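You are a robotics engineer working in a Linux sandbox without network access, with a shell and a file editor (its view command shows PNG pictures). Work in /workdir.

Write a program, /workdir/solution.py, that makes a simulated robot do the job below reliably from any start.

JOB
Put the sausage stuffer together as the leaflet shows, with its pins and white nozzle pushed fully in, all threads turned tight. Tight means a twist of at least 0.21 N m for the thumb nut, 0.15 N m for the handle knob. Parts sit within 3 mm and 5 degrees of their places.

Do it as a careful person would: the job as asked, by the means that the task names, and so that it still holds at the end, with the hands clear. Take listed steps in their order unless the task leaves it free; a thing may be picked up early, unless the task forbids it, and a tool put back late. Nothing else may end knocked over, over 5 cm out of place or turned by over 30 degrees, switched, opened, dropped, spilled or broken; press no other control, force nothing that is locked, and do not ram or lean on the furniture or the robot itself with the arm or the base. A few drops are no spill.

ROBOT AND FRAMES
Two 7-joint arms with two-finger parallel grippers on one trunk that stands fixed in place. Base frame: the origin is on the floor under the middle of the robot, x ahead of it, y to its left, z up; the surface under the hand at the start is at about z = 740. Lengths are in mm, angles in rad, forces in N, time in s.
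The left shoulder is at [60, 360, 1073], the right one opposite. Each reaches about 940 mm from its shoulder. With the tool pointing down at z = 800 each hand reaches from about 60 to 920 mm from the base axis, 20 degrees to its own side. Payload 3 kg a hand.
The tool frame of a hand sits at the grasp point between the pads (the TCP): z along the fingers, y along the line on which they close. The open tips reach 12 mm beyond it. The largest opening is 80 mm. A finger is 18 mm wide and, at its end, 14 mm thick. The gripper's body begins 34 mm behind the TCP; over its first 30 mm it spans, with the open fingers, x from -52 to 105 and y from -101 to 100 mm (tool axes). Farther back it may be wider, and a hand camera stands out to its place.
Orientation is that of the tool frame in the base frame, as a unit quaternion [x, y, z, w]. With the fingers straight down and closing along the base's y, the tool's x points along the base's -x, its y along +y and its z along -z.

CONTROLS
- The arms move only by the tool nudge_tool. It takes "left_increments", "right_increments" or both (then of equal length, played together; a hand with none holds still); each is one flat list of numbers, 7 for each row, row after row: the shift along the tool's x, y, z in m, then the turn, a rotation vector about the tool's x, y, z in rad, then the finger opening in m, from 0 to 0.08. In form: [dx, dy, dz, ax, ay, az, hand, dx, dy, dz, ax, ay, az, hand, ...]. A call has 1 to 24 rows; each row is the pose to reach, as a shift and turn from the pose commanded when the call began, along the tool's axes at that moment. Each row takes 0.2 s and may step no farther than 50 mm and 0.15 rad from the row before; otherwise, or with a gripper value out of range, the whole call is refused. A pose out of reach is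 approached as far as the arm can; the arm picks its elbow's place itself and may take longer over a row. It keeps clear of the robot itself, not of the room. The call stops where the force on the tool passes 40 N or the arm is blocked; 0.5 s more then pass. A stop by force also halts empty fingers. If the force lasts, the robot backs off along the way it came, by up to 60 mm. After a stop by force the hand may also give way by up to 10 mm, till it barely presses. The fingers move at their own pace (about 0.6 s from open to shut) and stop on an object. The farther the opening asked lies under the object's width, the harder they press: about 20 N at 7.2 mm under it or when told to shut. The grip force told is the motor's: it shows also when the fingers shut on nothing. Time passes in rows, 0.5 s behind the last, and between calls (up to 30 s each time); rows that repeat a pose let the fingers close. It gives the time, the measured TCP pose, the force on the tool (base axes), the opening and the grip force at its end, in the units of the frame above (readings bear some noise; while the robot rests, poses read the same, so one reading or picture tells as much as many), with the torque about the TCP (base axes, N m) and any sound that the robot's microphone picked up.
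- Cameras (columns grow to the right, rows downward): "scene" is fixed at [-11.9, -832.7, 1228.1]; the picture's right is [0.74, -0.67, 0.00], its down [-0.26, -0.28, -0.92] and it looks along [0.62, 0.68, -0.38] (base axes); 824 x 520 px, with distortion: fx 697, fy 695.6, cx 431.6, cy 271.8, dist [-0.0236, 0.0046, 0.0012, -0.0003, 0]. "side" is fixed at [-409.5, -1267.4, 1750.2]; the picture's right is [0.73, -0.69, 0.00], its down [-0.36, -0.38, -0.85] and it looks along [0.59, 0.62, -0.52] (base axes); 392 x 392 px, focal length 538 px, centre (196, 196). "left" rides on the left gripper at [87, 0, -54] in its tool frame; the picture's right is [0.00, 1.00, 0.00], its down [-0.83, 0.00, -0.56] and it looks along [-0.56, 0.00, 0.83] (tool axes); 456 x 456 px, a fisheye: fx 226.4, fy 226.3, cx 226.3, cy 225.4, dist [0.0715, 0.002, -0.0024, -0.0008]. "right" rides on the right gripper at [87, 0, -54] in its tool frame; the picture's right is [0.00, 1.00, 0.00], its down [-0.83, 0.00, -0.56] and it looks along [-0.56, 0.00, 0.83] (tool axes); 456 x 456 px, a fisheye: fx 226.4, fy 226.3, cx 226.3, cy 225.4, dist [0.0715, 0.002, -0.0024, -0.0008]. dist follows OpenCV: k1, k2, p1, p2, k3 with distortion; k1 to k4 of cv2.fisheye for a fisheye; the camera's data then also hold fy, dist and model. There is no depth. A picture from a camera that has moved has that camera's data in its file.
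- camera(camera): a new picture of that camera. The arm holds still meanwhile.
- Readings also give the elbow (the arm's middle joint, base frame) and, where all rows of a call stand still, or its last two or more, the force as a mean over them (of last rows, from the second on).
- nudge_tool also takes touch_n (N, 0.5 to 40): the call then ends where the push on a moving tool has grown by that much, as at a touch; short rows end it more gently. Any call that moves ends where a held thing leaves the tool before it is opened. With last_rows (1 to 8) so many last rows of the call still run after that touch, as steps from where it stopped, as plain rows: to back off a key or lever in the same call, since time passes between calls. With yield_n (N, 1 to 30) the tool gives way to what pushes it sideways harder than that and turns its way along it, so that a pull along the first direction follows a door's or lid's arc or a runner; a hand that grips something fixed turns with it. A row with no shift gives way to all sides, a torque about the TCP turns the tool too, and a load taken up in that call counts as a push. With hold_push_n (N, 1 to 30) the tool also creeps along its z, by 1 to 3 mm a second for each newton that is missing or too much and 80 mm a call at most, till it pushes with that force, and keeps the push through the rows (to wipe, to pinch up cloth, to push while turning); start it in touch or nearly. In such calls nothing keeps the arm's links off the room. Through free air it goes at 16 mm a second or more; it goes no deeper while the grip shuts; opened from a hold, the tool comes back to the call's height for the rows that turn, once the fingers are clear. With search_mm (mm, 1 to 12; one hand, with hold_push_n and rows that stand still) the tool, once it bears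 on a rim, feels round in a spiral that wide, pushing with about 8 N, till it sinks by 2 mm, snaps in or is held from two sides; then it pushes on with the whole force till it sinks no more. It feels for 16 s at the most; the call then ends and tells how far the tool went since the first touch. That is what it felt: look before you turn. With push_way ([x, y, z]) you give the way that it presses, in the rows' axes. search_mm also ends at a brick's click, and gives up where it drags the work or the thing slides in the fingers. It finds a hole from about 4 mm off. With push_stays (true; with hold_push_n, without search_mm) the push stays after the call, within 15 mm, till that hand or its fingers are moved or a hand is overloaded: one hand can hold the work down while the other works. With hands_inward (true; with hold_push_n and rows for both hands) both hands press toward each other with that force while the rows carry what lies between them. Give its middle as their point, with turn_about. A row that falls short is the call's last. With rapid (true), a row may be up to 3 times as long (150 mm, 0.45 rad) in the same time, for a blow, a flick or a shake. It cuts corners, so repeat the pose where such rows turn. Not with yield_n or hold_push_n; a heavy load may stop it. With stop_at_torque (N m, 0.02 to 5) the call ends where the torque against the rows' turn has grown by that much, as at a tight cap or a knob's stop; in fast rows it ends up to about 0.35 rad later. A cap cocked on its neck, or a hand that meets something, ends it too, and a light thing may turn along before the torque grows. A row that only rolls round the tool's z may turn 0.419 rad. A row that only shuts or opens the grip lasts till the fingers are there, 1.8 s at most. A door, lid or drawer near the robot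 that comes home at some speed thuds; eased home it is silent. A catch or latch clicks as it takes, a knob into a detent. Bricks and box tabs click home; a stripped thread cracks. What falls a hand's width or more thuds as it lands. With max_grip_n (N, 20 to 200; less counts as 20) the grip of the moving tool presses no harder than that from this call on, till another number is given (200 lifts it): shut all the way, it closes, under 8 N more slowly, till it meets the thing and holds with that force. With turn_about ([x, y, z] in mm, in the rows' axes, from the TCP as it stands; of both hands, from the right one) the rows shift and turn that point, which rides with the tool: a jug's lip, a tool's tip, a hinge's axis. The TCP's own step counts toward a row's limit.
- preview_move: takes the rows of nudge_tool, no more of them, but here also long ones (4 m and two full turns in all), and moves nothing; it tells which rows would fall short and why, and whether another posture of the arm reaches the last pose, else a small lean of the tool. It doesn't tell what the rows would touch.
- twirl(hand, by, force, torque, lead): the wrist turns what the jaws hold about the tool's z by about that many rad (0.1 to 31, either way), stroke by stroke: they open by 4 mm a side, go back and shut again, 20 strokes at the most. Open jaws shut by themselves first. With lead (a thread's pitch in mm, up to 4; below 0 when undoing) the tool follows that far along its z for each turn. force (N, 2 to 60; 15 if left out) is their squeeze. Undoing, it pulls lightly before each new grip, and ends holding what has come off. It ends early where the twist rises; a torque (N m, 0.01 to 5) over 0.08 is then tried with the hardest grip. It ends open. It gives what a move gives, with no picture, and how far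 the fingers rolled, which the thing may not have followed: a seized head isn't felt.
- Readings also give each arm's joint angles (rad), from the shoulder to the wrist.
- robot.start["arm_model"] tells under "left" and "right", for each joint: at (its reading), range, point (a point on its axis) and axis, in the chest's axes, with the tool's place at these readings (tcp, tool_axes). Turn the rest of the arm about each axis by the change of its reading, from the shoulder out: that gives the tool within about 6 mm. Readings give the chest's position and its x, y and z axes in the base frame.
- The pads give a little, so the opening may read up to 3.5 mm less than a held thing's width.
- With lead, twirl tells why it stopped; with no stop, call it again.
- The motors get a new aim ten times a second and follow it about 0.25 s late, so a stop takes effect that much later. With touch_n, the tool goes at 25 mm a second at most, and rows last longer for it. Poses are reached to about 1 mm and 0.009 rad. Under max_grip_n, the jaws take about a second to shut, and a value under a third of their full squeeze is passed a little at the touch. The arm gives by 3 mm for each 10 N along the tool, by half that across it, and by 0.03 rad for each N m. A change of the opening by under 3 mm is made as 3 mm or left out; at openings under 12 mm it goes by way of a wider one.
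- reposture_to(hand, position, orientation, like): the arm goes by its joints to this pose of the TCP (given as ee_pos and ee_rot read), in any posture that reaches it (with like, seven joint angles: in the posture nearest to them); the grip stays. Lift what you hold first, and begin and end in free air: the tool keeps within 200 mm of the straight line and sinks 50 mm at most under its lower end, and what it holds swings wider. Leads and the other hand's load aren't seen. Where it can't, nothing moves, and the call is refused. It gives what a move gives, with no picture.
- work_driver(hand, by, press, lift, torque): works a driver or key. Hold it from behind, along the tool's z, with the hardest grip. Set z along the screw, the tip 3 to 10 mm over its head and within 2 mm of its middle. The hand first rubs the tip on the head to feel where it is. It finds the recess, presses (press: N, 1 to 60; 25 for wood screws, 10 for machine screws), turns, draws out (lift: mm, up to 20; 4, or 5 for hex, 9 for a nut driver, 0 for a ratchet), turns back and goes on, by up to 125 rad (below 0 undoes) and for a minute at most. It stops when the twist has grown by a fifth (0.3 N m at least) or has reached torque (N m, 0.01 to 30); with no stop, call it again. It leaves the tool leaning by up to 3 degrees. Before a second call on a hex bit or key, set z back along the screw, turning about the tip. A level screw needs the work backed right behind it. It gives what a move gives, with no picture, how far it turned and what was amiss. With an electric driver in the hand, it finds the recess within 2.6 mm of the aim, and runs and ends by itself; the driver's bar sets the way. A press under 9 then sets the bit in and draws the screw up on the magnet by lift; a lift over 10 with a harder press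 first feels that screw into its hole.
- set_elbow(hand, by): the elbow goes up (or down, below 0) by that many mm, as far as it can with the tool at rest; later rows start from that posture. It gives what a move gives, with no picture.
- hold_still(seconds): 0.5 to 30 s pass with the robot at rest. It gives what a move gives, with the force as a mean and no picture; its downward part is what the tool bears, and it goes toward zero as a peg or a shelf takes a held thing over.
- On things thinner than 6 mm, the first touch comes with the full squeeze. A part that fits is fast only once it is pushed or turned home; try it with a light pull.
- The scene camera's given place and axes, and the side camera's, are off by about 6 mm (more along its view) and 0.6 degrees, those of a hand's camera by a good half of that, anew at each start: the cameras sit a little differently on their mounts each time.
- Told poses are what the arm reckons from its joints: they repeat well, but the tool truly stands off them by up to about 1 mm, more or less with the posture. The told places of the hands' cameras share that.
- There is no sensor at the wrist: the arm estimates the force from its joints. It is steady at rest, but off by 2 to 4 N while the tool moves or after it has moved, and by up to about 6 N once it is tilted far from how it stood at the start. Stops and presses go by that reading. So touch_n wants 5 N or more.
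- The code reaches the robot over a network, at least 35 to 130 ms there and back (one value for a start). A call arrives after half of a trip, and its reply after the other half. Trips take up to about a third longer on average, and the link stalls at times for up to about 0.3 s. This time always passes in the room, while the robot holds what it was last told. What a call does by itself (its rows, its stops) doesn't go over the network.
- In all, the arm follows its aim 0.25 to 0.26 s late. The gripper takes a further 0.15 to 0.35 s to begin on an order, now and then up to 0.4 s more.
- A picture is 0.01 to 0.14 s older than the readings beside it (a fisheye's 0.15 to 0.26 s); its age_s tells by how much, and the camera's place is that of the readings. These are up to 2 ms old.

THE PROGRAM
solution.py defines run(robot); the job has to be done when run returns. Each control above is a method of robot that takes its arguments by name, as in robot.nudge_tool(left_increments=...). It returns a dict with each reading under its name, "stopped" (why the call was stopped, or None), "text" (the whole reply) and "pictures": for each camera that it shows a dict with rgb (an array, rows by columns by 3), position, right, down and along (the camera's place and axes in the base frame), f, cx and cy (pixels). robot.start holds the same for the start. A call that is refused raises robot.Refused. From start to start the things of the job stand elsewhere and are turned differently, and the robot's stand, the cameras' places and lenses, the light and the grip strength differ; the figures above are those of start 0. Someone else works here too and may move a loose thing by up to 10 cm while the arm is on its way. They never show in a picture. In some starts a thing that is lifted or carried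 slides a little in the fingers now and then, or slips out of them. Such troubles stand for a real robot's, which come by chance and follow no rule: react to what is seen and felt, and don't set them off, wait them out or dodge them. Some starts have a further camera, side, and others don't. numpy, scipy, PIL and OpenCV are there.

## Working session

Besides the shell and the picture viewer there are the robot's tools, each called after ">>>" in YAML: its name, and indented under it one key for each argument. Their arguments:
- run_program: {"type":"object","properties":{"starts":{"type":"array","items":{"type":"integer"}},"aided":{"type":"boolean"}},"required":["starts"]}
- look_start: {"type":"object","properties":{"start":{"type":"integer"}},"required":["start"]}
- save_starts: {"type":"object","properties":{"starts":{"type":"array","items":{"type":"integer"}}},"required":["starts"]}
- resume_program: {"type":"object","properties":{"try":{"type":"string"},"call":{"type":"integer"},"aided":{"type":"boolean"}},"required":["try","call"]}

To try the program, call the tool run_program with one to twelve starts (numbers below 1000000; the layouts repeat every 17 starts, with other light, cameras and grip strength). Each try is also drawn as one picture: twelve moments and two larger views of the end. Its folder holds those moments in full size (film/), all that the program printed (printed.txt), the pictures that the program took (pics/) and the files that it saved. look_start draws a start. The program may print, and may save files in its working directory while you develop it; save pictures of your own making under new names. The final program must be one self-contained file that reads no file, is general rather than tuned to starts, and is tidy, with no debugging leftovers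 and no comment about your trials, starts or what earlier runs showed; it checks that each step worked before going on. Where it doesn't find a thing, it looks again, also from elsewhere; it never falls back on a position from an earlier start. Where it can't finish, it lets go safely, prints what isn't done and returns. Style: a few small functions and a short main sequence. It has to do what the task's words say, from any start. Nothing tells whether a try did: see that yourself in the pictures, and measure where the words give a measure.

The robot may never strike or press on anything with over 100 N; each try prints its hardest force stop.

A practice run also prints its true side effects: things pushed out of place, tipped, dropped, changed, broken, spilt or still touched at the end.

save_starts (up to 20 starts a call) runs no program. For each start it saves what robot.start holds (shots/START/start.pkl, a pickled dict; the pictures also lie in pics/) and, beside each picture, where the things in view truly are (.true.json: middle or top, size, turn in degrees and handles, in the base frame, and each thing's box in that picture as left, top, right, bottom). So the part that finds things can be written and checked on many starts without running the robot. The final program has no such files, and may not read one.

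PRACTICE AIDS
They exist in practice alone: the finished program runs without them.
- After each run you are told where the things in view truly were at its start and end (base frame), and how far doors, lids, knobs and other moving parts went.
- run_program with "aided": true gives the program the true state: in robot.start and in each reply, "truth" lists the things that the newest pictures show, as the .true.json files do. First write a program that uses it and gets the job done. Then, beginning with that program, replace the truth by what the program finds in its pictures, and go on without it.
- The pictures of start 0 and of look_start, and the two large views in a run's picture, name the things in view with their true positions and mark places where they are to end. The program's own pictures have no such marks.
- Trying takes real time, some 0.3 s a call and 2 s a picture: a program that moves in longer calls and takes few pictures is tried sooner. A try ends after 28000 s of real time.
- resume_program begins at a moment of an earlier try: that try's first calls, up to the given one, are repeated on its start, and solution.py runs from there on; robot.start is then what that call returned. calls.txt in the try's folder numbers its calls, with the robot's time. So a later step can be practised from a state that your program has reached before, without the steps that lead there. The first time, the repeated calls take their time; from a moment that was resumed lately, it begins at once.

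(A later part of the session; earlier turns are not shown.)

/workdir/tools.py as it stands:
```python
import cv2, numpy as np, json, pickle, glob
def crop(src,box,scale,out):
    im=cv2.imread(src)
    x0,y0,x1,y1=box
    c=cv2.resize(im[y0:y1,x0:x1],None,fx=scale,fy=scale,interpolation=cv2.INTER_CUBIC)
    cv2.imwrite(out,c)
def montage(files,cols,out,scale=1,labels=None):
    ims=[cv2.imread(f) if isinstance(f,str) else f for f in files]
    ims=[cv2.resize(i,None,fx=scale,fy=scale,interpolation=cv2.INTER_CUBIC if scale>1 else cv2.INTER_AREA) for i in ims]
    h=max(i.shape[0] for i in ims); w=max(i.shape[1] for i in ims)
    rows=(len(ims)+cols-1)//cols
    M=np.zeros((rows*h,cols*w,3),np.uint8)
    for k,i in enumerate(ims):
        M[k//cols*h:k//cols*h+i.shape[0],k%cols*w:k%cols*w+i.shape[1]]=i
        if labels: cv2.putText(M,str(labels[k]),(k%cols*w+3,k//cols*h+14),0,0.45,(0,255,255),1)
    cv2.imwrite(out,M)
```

View /workdir/v/a.png

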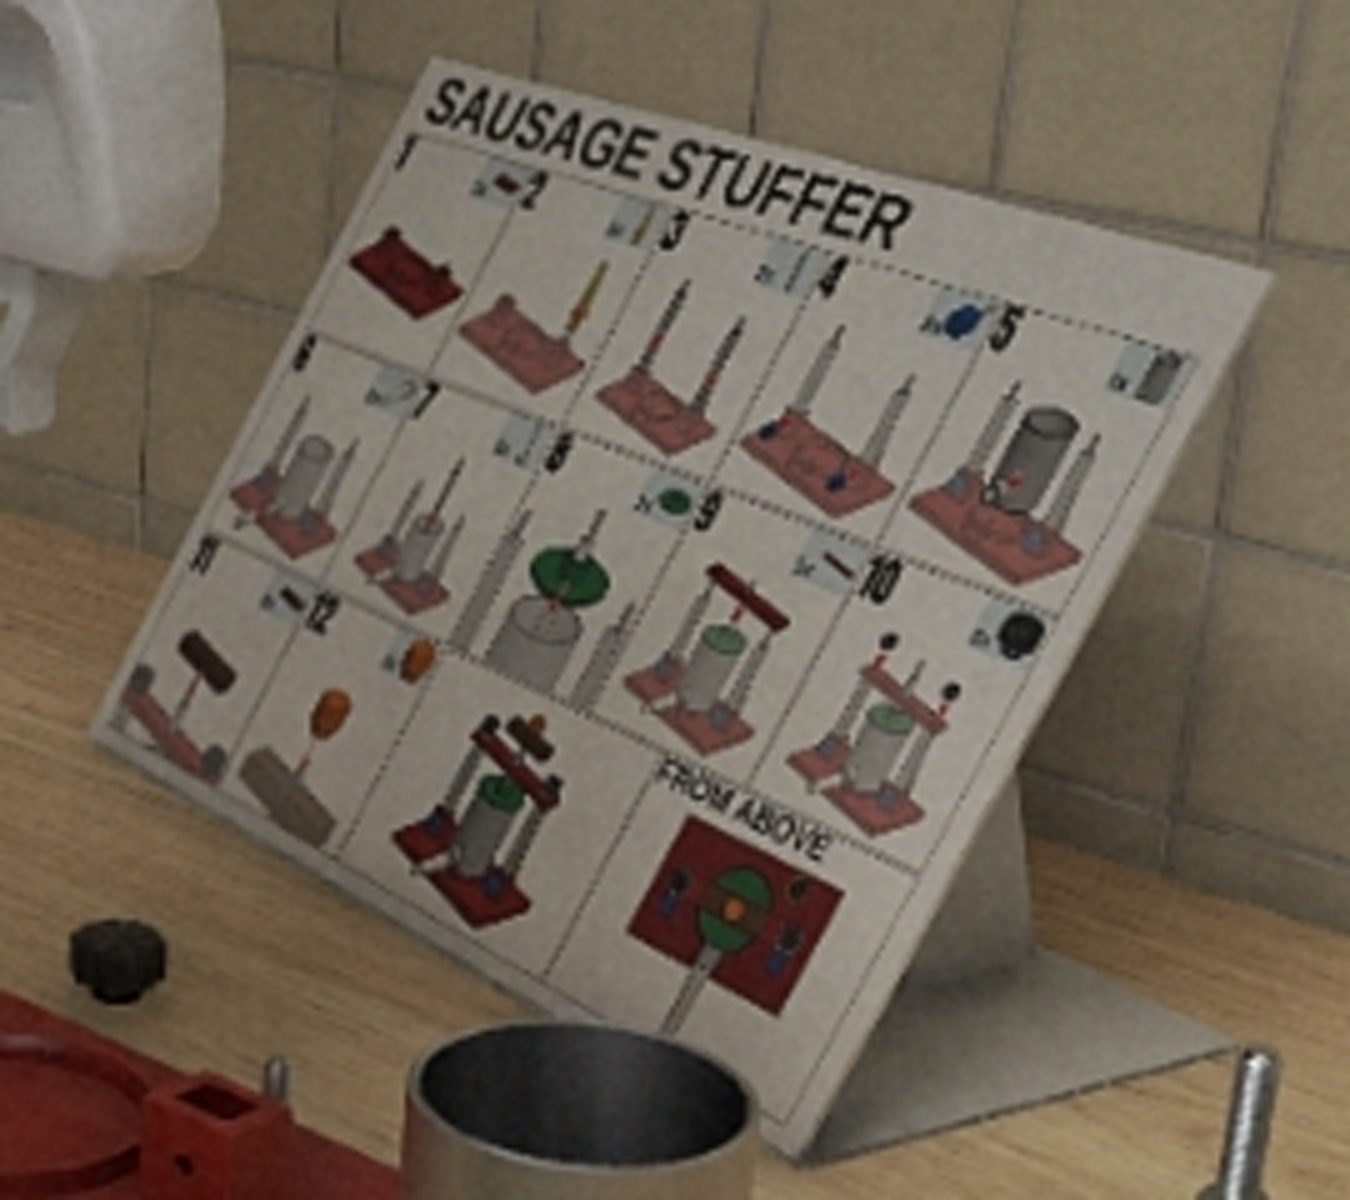

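View /workdir/v/b.png

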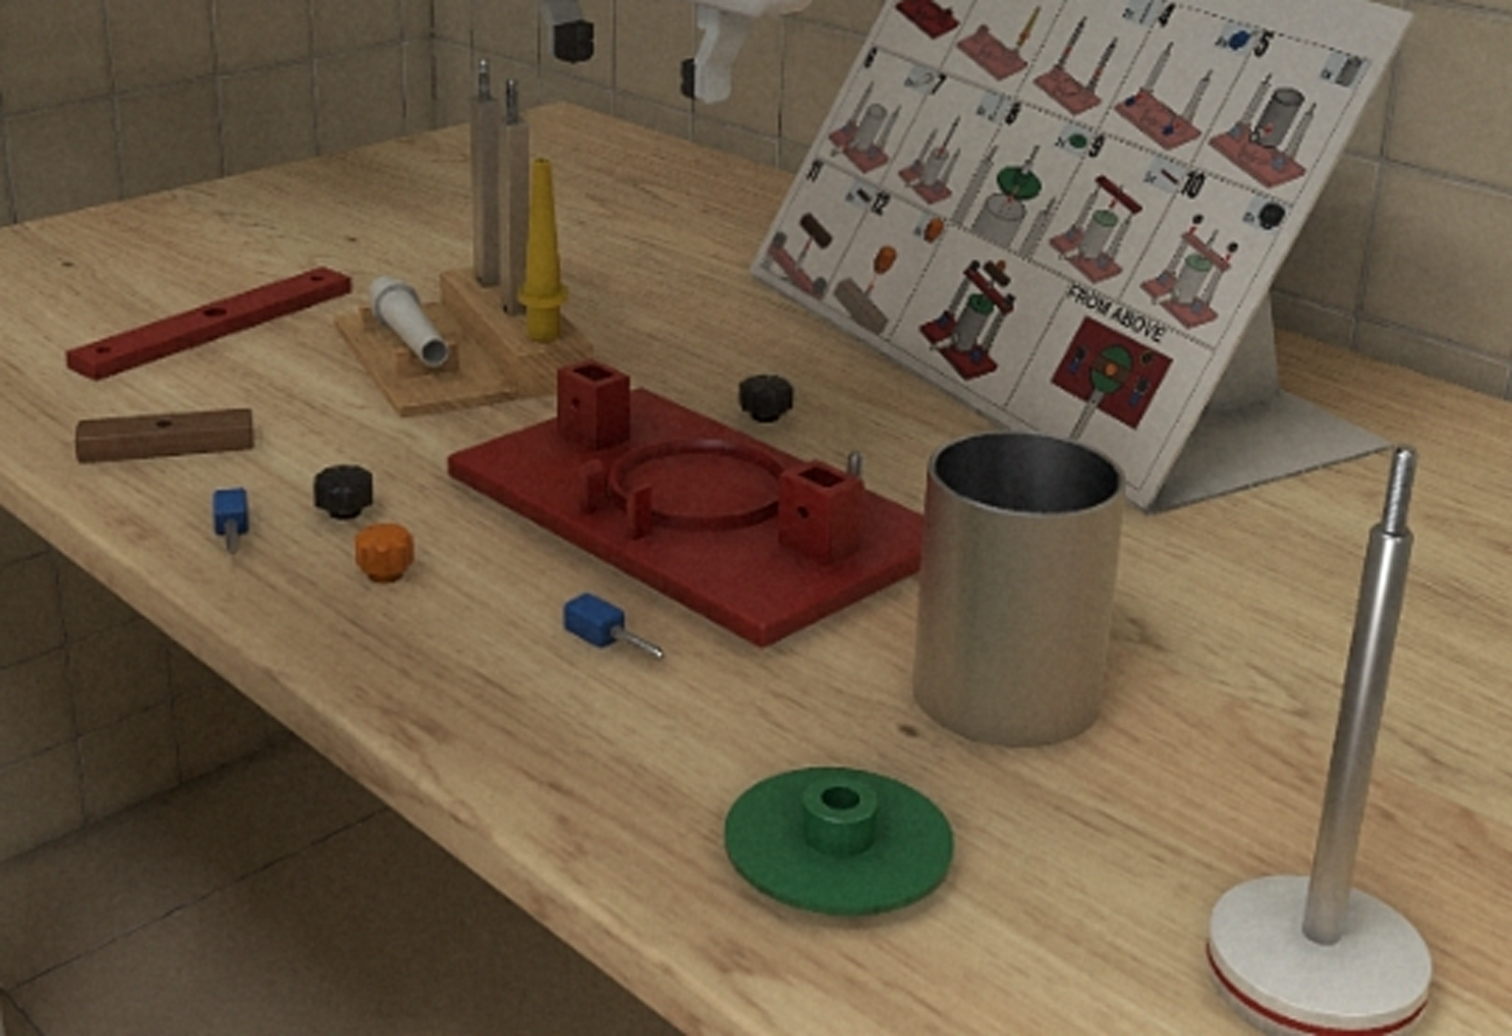

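View /workdir/v/c.png

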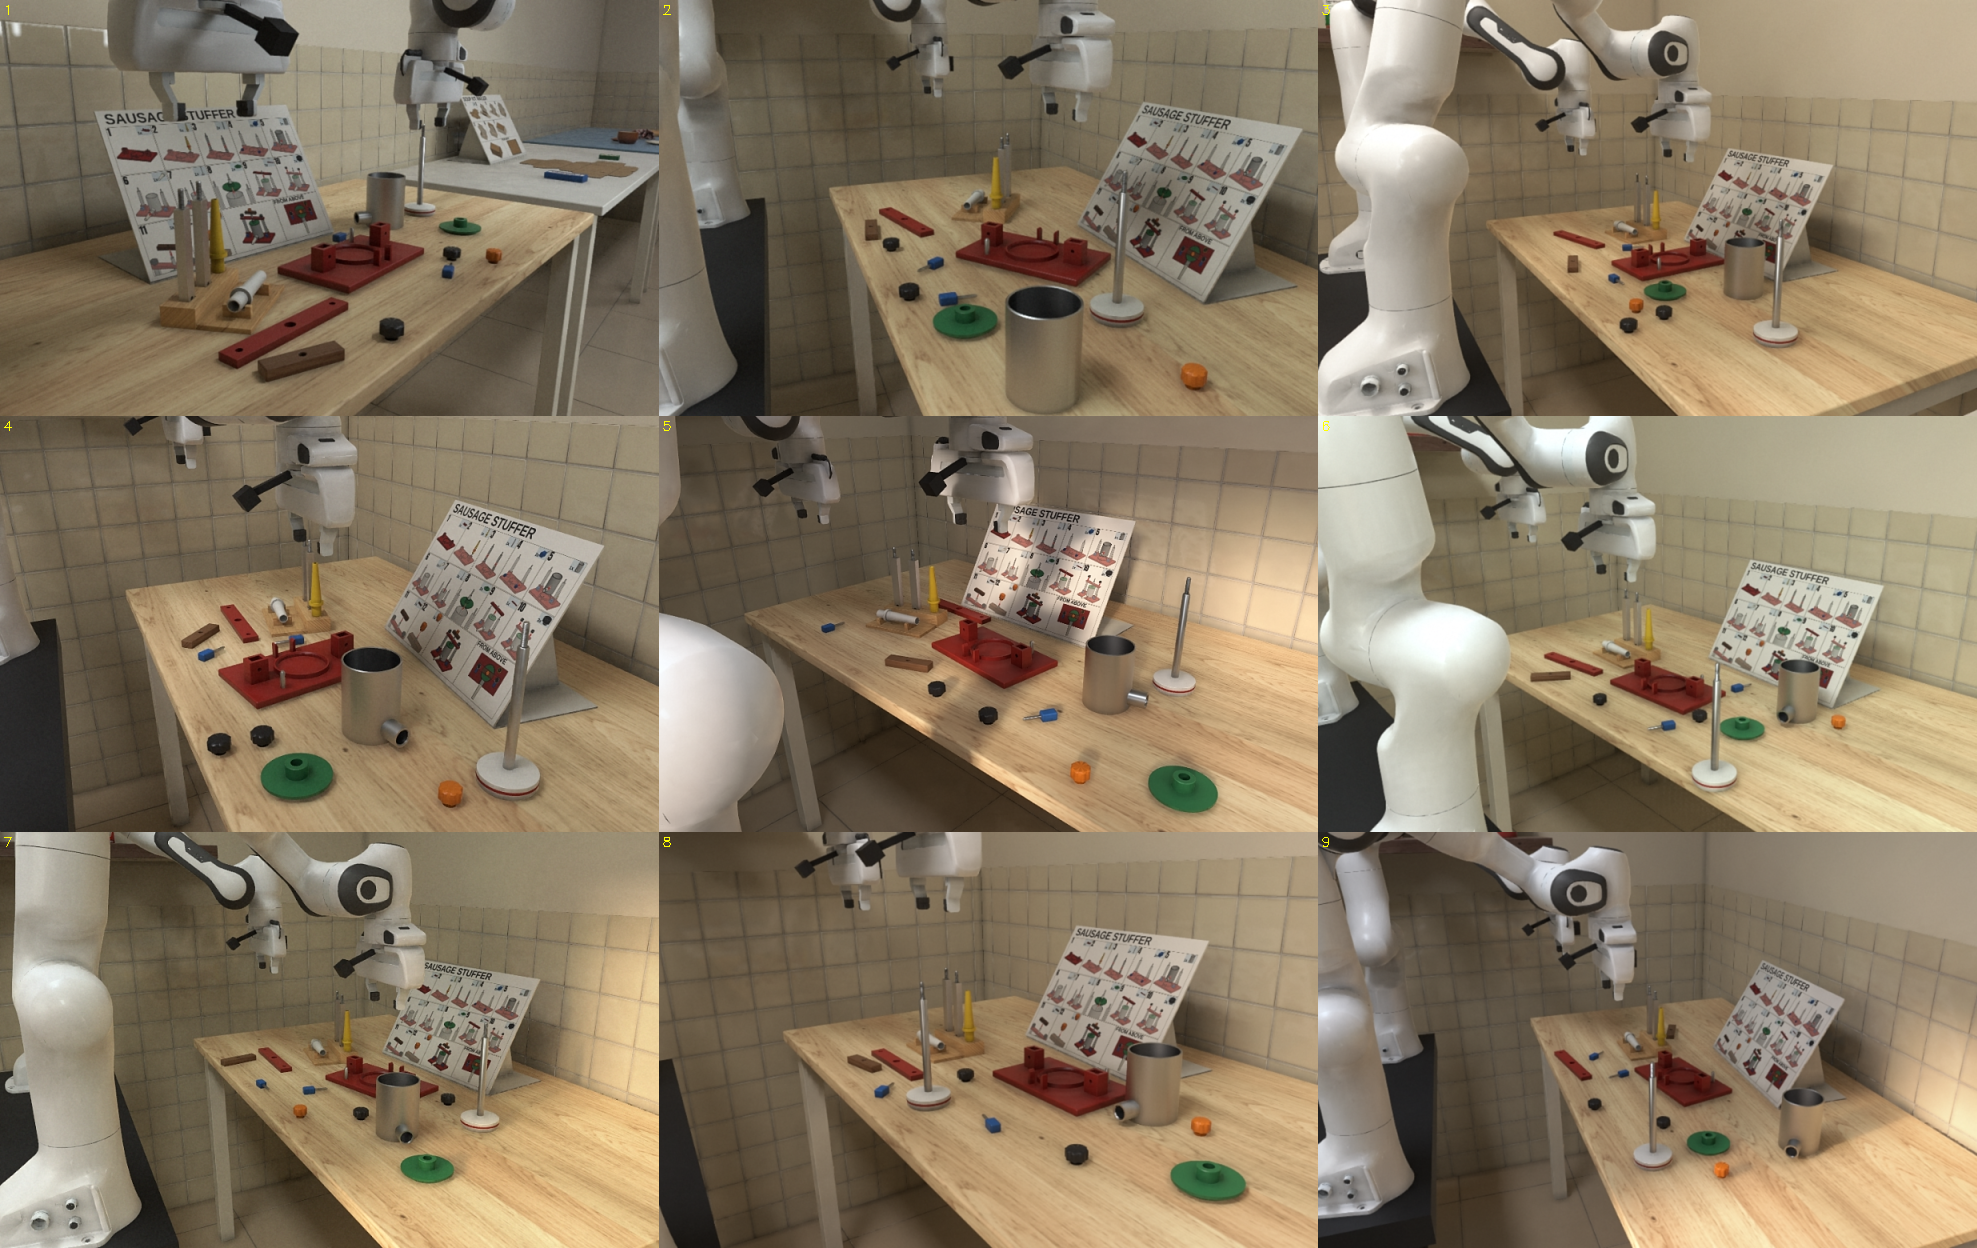

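```bash
cd /workdir; python3 -c "
from tools import *
montage([f'shots/{i}/pics/000_scene.png' for i in range(10,17)],3,'v/c.png',0.8,list(range(10,17)))
import pickle
for i in range(17):
    s=pickle.load(open(f'shots/{i}/start.pkl','rb'))
    print(i,s['left_ee_pos'],s['right_ee_pos'],s['left_ee_rot'],s['right_ee_rot'],s['chest position'],s['chest axes'][0],list(s['pictures']),s['pictures']['scene']['position'],s['pictures']['scene']['rgb'].shape,s['pictures']['right']['rgb'].shape,s['pictures']['right']['f'],s['pictures']['right']['dist'])
"
```

```text
0 [571.0, 334.2, 1073.9] [577.3, -165.6, 1010.0] [0.0, 1.0, 0.0, 0.0] [0.0, 1.0, 0.0, 0.0] [-0.2, 0.2, 1073.0] [1.0, 0.0, 0.0] ['scene', 'right', 'left', 'side'] [ -11.9 -832.7 1228.1] (520, 824, 3) (456, 456, 3) 226.4 [ 0.0715  0.002  -0.0024 -0.0008]
1 [587.0, 234.6, 1032.1] [627.0, -302.7, 987.4] [0.001, 1.0, 0.0, 0.0] [0.0, 1.0, 0.0, 0.0] [0.1, 0.2, 1073.1] [1.0, -0.0002, 0.0] ['scene', 'right', 'left', 'side'] [ 140.8  607.2 1064.3] (520, 824, 3) (456, 456, 3) 226.4 [ 0.0715  0.002  -0.0024 -0.0008]
2 [578.4, 326.6, 1015.1] [633.1, -262.1, 1026.7] [0.0, 1.0, 0.0, -0.001] [-0.001, 1.0, -0.001, 0.0] [-0.2, 0.1, 1073.0] [1.0, 0.0, 0.0] ['scene', 'right', 'left', 'side'] [  203.7 -1048.8  1127.6] (520, 824, 3) (456, 456, 3) 226.4 [ 0.0715  0.002  -0.0024 -0.0008]
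3 [544.2, 256.0, 1013.9] [635.0, -134.4, 1035.3] [0.0, 1.0, 0.0, 0.0] [0.0, 1.0, 0.0, 0.0] [0.1, -0.0, 1073.2] [1.0, -0.0002, 0.0] ['scene', 'right', 'left', 'side'] [    5.3 -1214.9  1173. ] (520, 824, 3) (456, 456, 3) 226.4 [ 0.0715  0.002  -0.0024 -0.0008]
4 [458.0, 338.8, 1083.9] [536.3, -114.8, 1005.2] [0.001, 1.0, -0.001, -0.001] [0.0, 1.0, 0.0, 0.0] [0.1, -0.1, 1073.0] [1.0, -0.0002, 0.0] ['scene', 'right', 'left', 'side'] [ 216.8 -864.6 1189.6] (520, 824, 3) (456, 456, 3) 226.4 [ 0.0715  0.002  -0.0024 -0.0008]
5 [555.0, 327.1, 1028.7] [612.9, -126.1, 1065.7] [0.001, 1.0, 0.0, 0.001] [0.0, 1.0, 0.0, 0.0] [-0.2, 0.0, 1073.1] [1.0, -0.0002, 0.0] ['scene', 'right', 'left', 'side'] [  27.1 -729.7 1220. ] (520, 824, 3) (456, 456, 3) 226.4 [ 0.0715  0.002  -0.0024 -0.0008]
6 [586.8, 361.5, 1082.6] [505.2, -154.8, 1073.0] [0.0, 1.0, 0.0, 0.0] [0.0, 1.0, 0.0, 0.0] [0.0, 0.2, 1072.8] [1.0, 0.0, 0.0] ['scene', 'right', 'left', 'side'] [ -130.  -1009.3  1278.5] (520, 824, 3) (456, 456, 3) 226.4 [ 0.0715  0.002  -0.0024 -0.0008]
7 [574.3, 252.2, 1008.7] [629.6, -275.7, 1006.3] [0.0, 1.0, 0.0, 0.0] [0.0, 1.0, 0.0, 0.0] [0.2, 0.1, 1072.8] [1.0, -0.0002, 0.0] ['scene', 'right', 'left', 'side'] [   59.5 -1205.   1219.2] (520, 824, 3) (456, 456, 3) 226.4 [ 0.0715  0.002  -0.0024 -0.0008]
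8 [523.3, 179.8, 1081.2] [514.3, -197.9, 1093.2] [0.001, 1.0, 0.0, 0.0] [0.0, 1.0, 0.0, 0.0] [0.1, -0.1, 1073.0] [1.0, -0.0002, 0.0] ['scene', 'right', 'left', 'side'] [ 155.5 -942.  1130.6] (520, 824, 3) (456, 456, 3) 226.4 [ 0.0715  0.002  -0.0024 -0.0008]
9 [552.6, 225.6, 1038.7] [567.1, -256.0, 1052.4] [0.001, 1.0, 0.0, 0.0] [0.0, 1.0, 0.0, 0.0] [0.0, 0.1, 1073.2] [1.0, -0.0002, 0.0] ['scene', 'right', 'left', 'side'] [  262.3 -1378.7  1375.7] (520, 824, 3) (456, 456, 3) 226.4 [ 0.0715  0.002  -0.0024 -0.0008]
10 [543.3, 386.8, 1049.7] [602.9, -202.5, 1059.8] [0.0, 1.0, 0.0, 0.0] [0.001, 1.0, 0.0, 0.0] [0.1, -0.2, 1073.0] [1.0, -0.0002, 0.0] ['scene', 'right', 'left', 'side'] [ 222.9 -802.1 1178.8] (520, 824, 3) (456, 456, 3) 226.4 [ 0.0715  0.002  -0.0024 -0.0008]
11 [468.0, 251.6, 1068.0] [618.3, -178.5, 1089.8] [0.001, 1.0, 0.0, 0.0] [0.0, 1.0, 0.0, 0.0] [-0.1, -0.0, 1072.9] [1.0, -0.0002, 0.0] ['scene', 'right', 'left', 'side'] [ 229.9 -960.9 1108.6] (520, 824, 3) (456, 456, 3) 226.4 [ 0.0715  0.002  -0.0024 -0.0008]
12 [507.8, 252.7, 985.5] [582.2, -296.6, 998.1] [0.0, 1.0, 0.0, 0.0] [0.0, 1.0, 0.0, 0.0] [-0.0, -0.1, 1072.9] [1.0, -0.0002, 0.0] ['scene', 'right', 'left', 'side'] [ 100.7 -935.4 1249.3] (520, 824, 3) (456, 456, 3) 226.4 [ 0.0715  0.002  -0.0024 -0.0008]
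13 [472.8, 204.7, 1069.2] [600.4, -252.0, 1092.0] [0.0, 1.0, -0.001, -0.001] [0.0, 1.0, 0.0, 0.0] [0.0, -0.1, 1073.0] [1.0, -0.0002, 0.0] ['scene', 'right', 'left', 'side'] [ 233.8 -909.5 1256.6] (520, 824, 3) (456, 456, 3) 226.4 [ 0.0715  0.002  -0.0024 -0.0008]
14 [661.3, 216.4, 1081.9] [638.6, -240.6, 1048.1] [-0.001, 1.0, 0.0, -0.001] [0.0, 1.0, 0.0, 0.0] [0.1, 0.1, 1073.1] [1.0, -0.0002, 0.0] ['scene', 'right', 'left', 'side'] [  242.6 -1006.9  1181.5] (520, 824, 3) (456, 456, 3) 226.4 [ 0.0715  0.002  -0.0024 -0.0008]
15 [546.0, 354.0, 1027.3] [541.5, -200.9, 1032.3] [0.0, 1.0, 0.0, 0.0] [0.0, 1.0, 0.0, 0.0] [-0.1, -0.0, 1073.0] [1.0, -0.0002, 0.0] ['scene', 'right', 'left', 'side'] [ 430.9 -885.9 1197.9] (520, 824, 3) (456, 456, 3) 226.4 [ 0.0715  0.002  -0.0024 -0.0008]
16 [527.4, 266.6, 1028.7] [506.1, -214.5, 990.5] [0.0, 1.0, -0.001, 0.0] [0.001, 1.0, 0.0, 0.0] [-0.0, 0.2, 1073.1] [1.0, -0.0002, 0.0] ['scene', 'right', 'left', 'side'] [  27.6 -810.  1215.2] (520, 824, 3) (456, 456, 3) 226.4 [ 0.0715  0.002  -0.0024 -0.0008]
```

View /workdir/v/c.png

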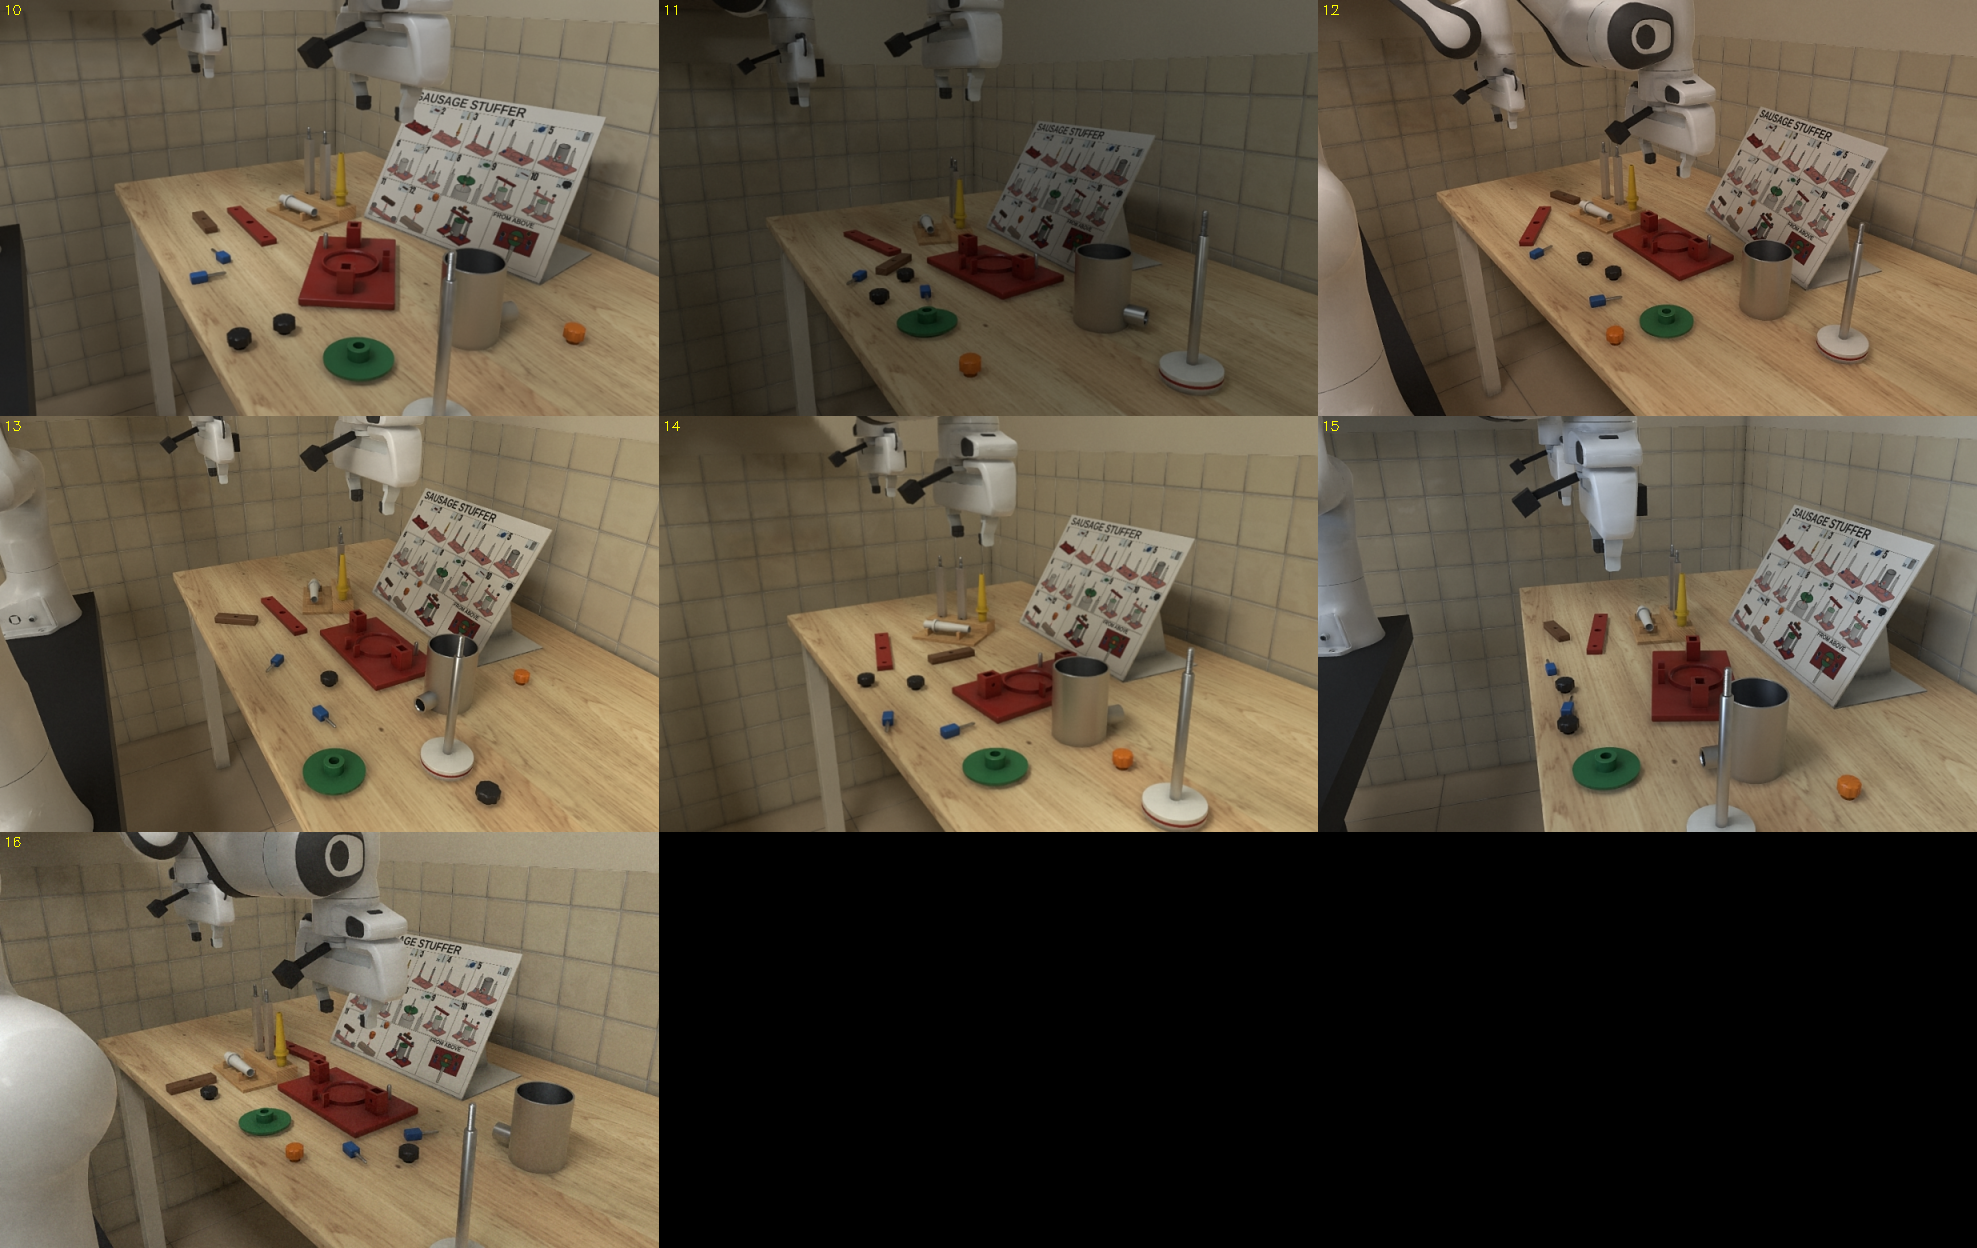

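```bash
cd /workdir; grep -ho '{"name": "leaflet"[^}]*}' shots/*/pics/*.true.json; cat > lib0.py <<'E'
import numpy as np, pickle
from scipy.spatial.transform import Rotation as Rot
def down(yaw_deg, tilt_deg=0):
    R=Rot.from_euler('z',yaw_deg,degrees=True).as_matrix()@np.diag([-1.,1,-1])
    return R@Rot.from_euler('y',tilt_deg,degrees=True).as_matrix()
class Arm:
    def __init__(s,robot,side):
        s.robot,s.side=robot,side; s.take(robot.start); s.open=s.width
    def take(s,r):
        s.r=r; k=s.side+'_'
        if k+'ee_pos' in r:
            s.p=np.array(r[k+'ee_pos'],float); s.R=Rot.from_quat(r[k+'ee_rot']).as_matrix()
            s.f=np.array(r[k+'force']); s.m=np.array(r[k+'moment']); s.width=r[k+'gripper_width']; s.q=np.array(r[k+'joint angles'])
        return r
    def rows(s,p,R,step=45,rstep=0.14):
        d=s.R.T@(np.array(p,float)-s.p); w=Rot.from_matrix(s.R.T@R).as_rotvec()
        n=max(1,int(np.ceil(np.linalg.norm(d)/step)),int(np.ceil(np.linalg.norm(w)/rstep)))
        return d,w,n
    def move(s,p,R=None,grip=None,step=45,**kw):
        R=s.R if R is None else R
        if grip is not None: s.open=grip
        for it in range(4):
            d,w,n=s.rows(p,R,step)
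            m=min(n,24)
            rows=[]
            for i in range(1,m+1): rows+=list(d*i/n/1000)+list(w*i/n)+[s.open/1000]
            r=s.take(s.robot.nudge_tool(**{s.side+'_increments':[float(x) for x in rows]},**kw))
            if r['stopped'] or m==n: return r
    def pic(s):
        return s.robot.camera(camera=s.side)['pictures'][s.side]
CAMP=np.array([87,0,-54.]); CAMA=np.array([-0.562,0,0.827])
def view(arm,target,dist,yaw,tilt):
    R=down(yaw,tilt)
    cam=np.array(target,float)-R@CAMA*dist
    return arm.move(cam-R@CAMP,R)
E
cat > solution.py <<'E'
exec(open('/workdir/lib0.py').read())
def run(robot):
    R=Arm(robot,'right'); L=Arm(robot,'left')
    T={}
    for t in robot.start['truth']: T.setdefault(t['name'],[]).append(t)
    print(robot.start['truth'])
    c=np.array([892,-233,873.])
    R.move([600,-233,1050])
    for dz,dx in ((65,35),(-50,-30)):
        for dy in (100,0,-100):
            r=view(R,c+[dx,dy,dz],175,0,25 if dz>0 else 15)
            print(r['text']); print(list(r['pictures']))
            p=R.pic()
E
```

```text
{"name": "leaflet", "centre": [892.0, -233.0, 873.0], "size": [420.0, 193.0, 265.0], "yaw": -92.0, "tilt": 0, "foot_top_z": [740.0, 1005.0], "box": [-53, 244, 114, 412]}
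{"name": "leaflet", "centre": [892.0, -233.0, 873.0], "size": [420.0, 193.0, 265.0], "yaw": -92.0, "tilt": 0, "foot_top_z": [740.0, 1005.0], "box": [103, 230, 364, 371]}
{"name": "leaflet", "centre": [892.0, -233.0, 873.0], "size": [420.0, 193.0, 265.0], "yaw": -92.0, "tilt": 0, "foot_top_z": [740.0, 1005.0], "box": [522, 127, 806, 381]}
{"name": "leaflet", "centre": [892.0, -233.0, 873.0], "size": [420.0, 193.0, 265.0], "yaw": -92.0, "tilt": 0, "foot_top_z": [740.0, 1005.0], "box": [246, 127, 367, 330]}
{"name": "leaflet", "centre": [857.0, -119.0, 873.0], "size": [420.0, 193.0, 265.0], "yaw": -98.0, "tilt": 0, "foot_top_z": [740.0, 1005.0], "box": [-25, 246, 152, 389]}
{"name": "leaflet", "centre": [857.0, -119.0, 873.0], "size": [420.0, 193.0, 265.0], "yaw": -98.0, "tilt": 0, "foot_top_z": [740.0, 1005.0], "box": [91, 254, 345, 381]}
{"name": "leaflet", "centre": [857.0, -119.0, 873.0], "size": [420.0, 193.0, 265.0], "yaw": -98.0, "tilt": 0, "foot_top_z": [740.0, 1005.0], "box": [480, 104, 757, 392]}
{"name": "leaflet", "centre": [857.0, -119.0, 873.0], "size": [420.0, 193.0, 265.0], "yaw": -98.0, "tilt": 0, "foot_top_z": [740.0, 1005.0], "box": [206, 113, 319, 256]}
```

>>> run_program:
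  starts: [2]
  aided: true

```text
start 2: the program ran to its end; ended at 7 s after 13 calls; force stops 0; side effects: none; picture: runs/002_start2/film.png
truly, at the start (base frame, mm): stuffer base middle [626.0, -168.0, 768.0], turned 125.0 degrees; column middle [715.0, 171.0, 834.0], turned -126.0 degrees; lock pin middle [436.0, -143.0, 748.0], turned 122.0 degrees; column middle [683.0, 126.0, 834.0], turned -126.0 degrees; lock pin middle [444.0, -287.0, 748.0], turned -96.0 degrees; stuffer barrel middle [468.0, -535.0, 797.0], turned 155.0 degrees; wide nozzle middle [631.0, 173.0, 770.0], turned -108.0 degrees; plunger middle [645.0, -419.0, 850.0], turned -77.0 degrees; barrel cover middle [430.0, -363.0, 754.0], turned -90.0 degrees; cross bar middle [454.0, 139.0, 746.0], turned -76.0 degrees; plunger handle middle [374.0, 102.0, 748.0], turned -99.0 degrees; narrow nozzle middle [652.0, 83.0, 827.0], turned -126.0 degrees; thumb nut middle [394.0, -16.0, 751.0], turned 4.0 degrees; thumb nut middle [376.0, -245.0, 751.0], turned 106.0 degrees; handle knob middle [631.0, -605.0, 752.0], turned 139.0 degrees; leaflet middle [892.0, -233.0, 873.0], turned -92.0 degrees
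truly, at the end (base frame, mm): stuffer base middle [626.0, -168.0, 768.0], turned 125.0 degrees; column middle [715.0, 171.0, 834.0], turned -126.0 degrees; lock pin middle [436.0, -143.0, 748.0], turned 122.0 degrees; column middle [683.0, 126.0, 834.0], turned -126.0 degrees; lock pin middle [444.0, -287.0, 748.0], turned -96.0 degrees; stuffer barrel middle [468.0, -535.0, 797.0], turned 155.0 degrees; wide nozzle middle [631.0, 173.0, 770.0], turned -108.0 degrees; plunger middle [645.0, -419.0, 850.0], turned -77.0 degrees; barrel cover middle [430.0, -363.0, 754.0], turned -90.0 degrees; cross bar middle [454.0, 139.0, 746.0], turned -76.0 degrees; plunger handle middle [374.0, 102.0, 748.0], turned -99.0 degrees; narrow nozzle middle [652.0, 83.0, 827.0], turned -126.0 degrees; thumb nut middle [394.0, -16.0, 751.0], turned 4.0 degrees; thumb nut middle [376.0, -245.0, 751.0], turned 106.0 degrees; handle knob middle [631.0, -605.0, 752.0], turned 139.0 degrees; leaflet middle [892.0, -233.0, 873.0], turned -92.0 degrees
t_joint angles: [0.056, -0.019, 0.009, 2.244, 0.0, 0.918, 0.065]
left_elbow: [136.0, 355.0, 1389.9]
right_ee_pos: [776.0, -184.8, 1035.8]
right_ee_rot: [0.0, 0.994, -0.001, -0.11]
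right_force: [0.5, 0.9, 0.9]
right_moment: [-0.13, 0.01, -0.11]
right_gripper_width: 80.0
right_gripper_force: 0.0
right_joint angles: [0.197, 1.035, 0.091, 0.51, -0.024, 1.813, 0.25]
right_elbow: [366.1, -291.0, 1164.0]
right hand out of reach, approached as far as the arm can: row 1 (row 1: the arm is stretched; short by 40.0 mm and 0.017 rad)
right joints allow a turn about the tool's z of: [1.92, -4.014]
chest position: [-0.2, 0.1, 1073.0]
chest axes: [[1.0, 0.0, 0.0], [0.0, 1.0, 0.0], [0.0, 0.0, 1.0]]
[]
clock: 6.5
left_ee_pos: [578.5, 326.6, 1015.1]
left_ee_rot: [0.0, 1.0, 0.0, -0.001]
left_force: [0.0, 0.4, -0.4]
left_moment: [-0.06, -0.04, 0.03]
left_gripper_width: 80.0
left_gripper_force: 0.0
left_joint angles: [0.056, -0.019, 0.009, 2.244, 0.0, 0.918, 0.065]
left_elbow: [135.9, 355.0, 1391.0]
right_ee_pos: [777.3, -185.0, 1034.3]
right_ee_rot: [0.0, 0.994, -0.001, -0.109]
right_force: [0.5, 1.2, 0.5]
right_moment: [-0.19, 0.02, -0.05]
right_gripper_width: 80.0
right_gripper_force: 0.0
right_joint angles: [0.199, 1.047, 0.087, 0.49, -0.024, 1.817, 0.248]
right_elbow: [367.0, -290.9, 1160.0]
right hand out of reach, approached as far as the arm can: row 1 (row 1: the arm is stretched; short by 39.0 mm and 0.017 rad)
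right joints allow a turn about the tool's z of: [1.92, -3.84]
chest position: [-0.1, 0.1, 1073.0]
chest axes: [[1.0, 0.0, -0.0001], [0.0, 1.0, 0.0], [0.0001, 0.0, 1.0]]
[]
clock: 7.3
left_ee_pos: [578.4, 326.6, 1015.1]
left_ee_rot: [0.0, 1.0, 0.0, -0.001]
left_force: [0.1, 0.3, -0.4]
left_moment: [-0.05, -0.04, 0.04]
left_gripper_width: 80.0
left_gripper_force: 0.2
left_joint angles: [0.056, -0.019, 0.009, 2.244, 0.0, 0.918, 0.065]
left_elbow: [135.9, 355.0, 1391.0]
right_ee_pos: [778.9, -189.1, 1030.5]
right_ee_rot: [0.0, 0.994, -0.001, -0.109]
right_force: [0.3, 1.7, 1.1]
right_moment: [-0.16, -0.04, -0.12]
right_gripper_width: 80.0
right_gripper_force: 0.1
right_joint angles: [0.194, 1.052, 0.086, 0.494, -0.024, 1.812, 0.241]
right_elbow: [368.0, -292.2, 1158.0]
right hand out of reach, approached as far as the arm can: row 1 (row 1: the arm is stretched; short by 38.0 mm and 0.0 rad)
right joints allow a turn about the tool's z of: [1.92, -3.84]
chest position: [-0.2, -0.0, 1073.0]
chest axes: [[1.0, 0.0, 0.0], [0.0, 1.0, 0.0001], [0.0, -0.0001, 1.0]]
[]
```

```bash
cd /workdir; sed -i "s/Rot.from_euler('y',tilt_deg/Rot.from_euler('y',-tilt_deg/" lib0.py
cat > solution.py <<'E'
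exec(open('/workdir/lib0.py').read())
def run(robot):
    R=Arm(robot,'right'); L=Arm(robot,'left')
    c=np.array([860,-233,873.])
    R.move([600,-233,1050])
    for dz,dx in ((65,30),(-40,-20)):
        for dy in (130,0,-130):
            r=view(R,c+[dx,dy,dz],165,0,28 if dz>0 else 15)
            print(r['stopped'],R.p)
            p=R.pic()
E
```

```text
(no output)
```

>>> run_program:
  starts: [2]

```text
start 2: the program ran to its end; ended at 10 s after 13 calls; force stops 0; side effects: none; picture: runs/003_start2/film.png
truly, at the start (base frame, mm): stuffer base middle [626.0, -168.0, 768.0], turned 125.0 degrees; column middle [715.0, 171.0, 834.0], turned -126.0 degrees; lock pin middle [436.0, -143.0, 748.0], turned 122.0 degrees; column middle [683.0, 126.0, 834.0], turned -126.0 degrees; lock pin middle [444.0, -287.0, 748.0], turned -96.0 degrees; stuffer barrel middle [468.0, -535.0, 797.0], turned 155.0 degrees; wide nozzle middle [631.0, 173.0, 770.0], turned -108.0 degrees; plunger middle [645.0, -419.0, 850.0], turned -77.0 degrees; barrel cover middle [430.0, -363.0, 754.0], turned -90.0 degrees; cross bar middle [454.0, 139.0, 746.0], turned -76.0 degrees; plunger handle middle [374.0, 102.0, 748.0], turned -99.0 degrees; narrow nozzle middle [652.0, 83.0, 827.0], turned -126.0 degrees; thumb nut middle [394.0, -16.0, 751.0], turned 4.0 degrees; thumb nut middle [376.0, -245.0, 751.0], turned 106.0 degrees; handle knob middle [631.0, -605.0, 752.0], turned 139.0 degrees; leaflet middle [892.0, -233.0, 873.0], turned -92.0 degrees
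truly, at the end (base frame, mm): stuffer base middle [626.0, -168.0, 768.0], turned 125.0 degrees; column middle [715.0, 171.0, 834.0], turned -126.0 degrees; lock pin middle [436.0, -143.0, 748.0], turned 122.0 degrees; column middle [683.0, 126.0, 834.0], turned -126.0 degrees; lock pin middle [444.0, -287.0, 748.0], turned -96.0 degrees; stuffer barrel middle [468.0, -535.0, 797.0], turned 155.0 degrees; wide nozzle middle [631.0, 173.0, 770.0], turned -108.0 degrees; plunger middle [645.0, -419.0, 850.0], turned -77.0 degrees; barrel cover middle [430.0, -363.0, 754.0], turned -90.0 degrees; cross bar middle [454.0, 139.0, 746.0], turned -76.0 degrees; plunger handle middle [374.0, 102.0, 748.0], turned -99.0 degrees; narrow nozzle middle [652.0, 83.0, 827.0], turned -126.0 degrees; thumb nut middle [394.0, -16.0, 751.0], turned 4.0 degrees; thumb nut middle [376.0, -245.0, 751.0], turned 106.0 degrees; handle knob middle [631.0, -605.0, 752.0], turned 139.0 degrees; leaflet middle [892.0, -233.0, 873.0], turned -92.0 degrees
None [ 845.8 -102.9 1008.3]
None [ 845.2 -231.5 1007.9]
None [ 847.  -363.9 1009.3]
None [ 812.6 -103.8  910.2]
None [ 814.1 -233.3  910.6]
None [ 813.  -363.3  911.7]
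```

```bash
cd /workdir; ls runs/003_start2 runs/003_start2/pics; cat runs/003_start2/calls.txt | cut -c1-200; python3 -c "
from tools import *
fs=sorted(f for f in glob.glob('runs/003_start2/pics/*_right.png') if '000_' not in f)
ims=[cv2.imread(f)[::-1,::-1][60:] for f in fs]
montage(ims,3,'v/a.png',1.45)
"
```

```text
runs/003_start2:
calls.txt
film
film.png
pics
printed.txt
solution.py

runs/003_start2/pics:
000_left.json
000_left.png
000_right.json
000_right.png
000_scene.json
000_scene.png
000_side.json
000_side.png
003_right.json
003_right.png
005_right.json
005_right.png
008_right.json
008_right.png
010_right.json
010_right.png
012_right.json
012_right.png
014_right.json
014_right.png
1 1.0 s nudge_tool
2 2.9 s nudge_tool
3 3.0 s camera
4 4.1 s nudge_tool
5 4.2 s camera
6 5.3 s nudge_tool
7 5.4 s camera
8 7.3 s nudge_tool
9 7.4 s camera
10 8.8 s nudge_tool
11 8.8 s camera
12 10.2 s nudge_tool
13 10.2 s camera
```

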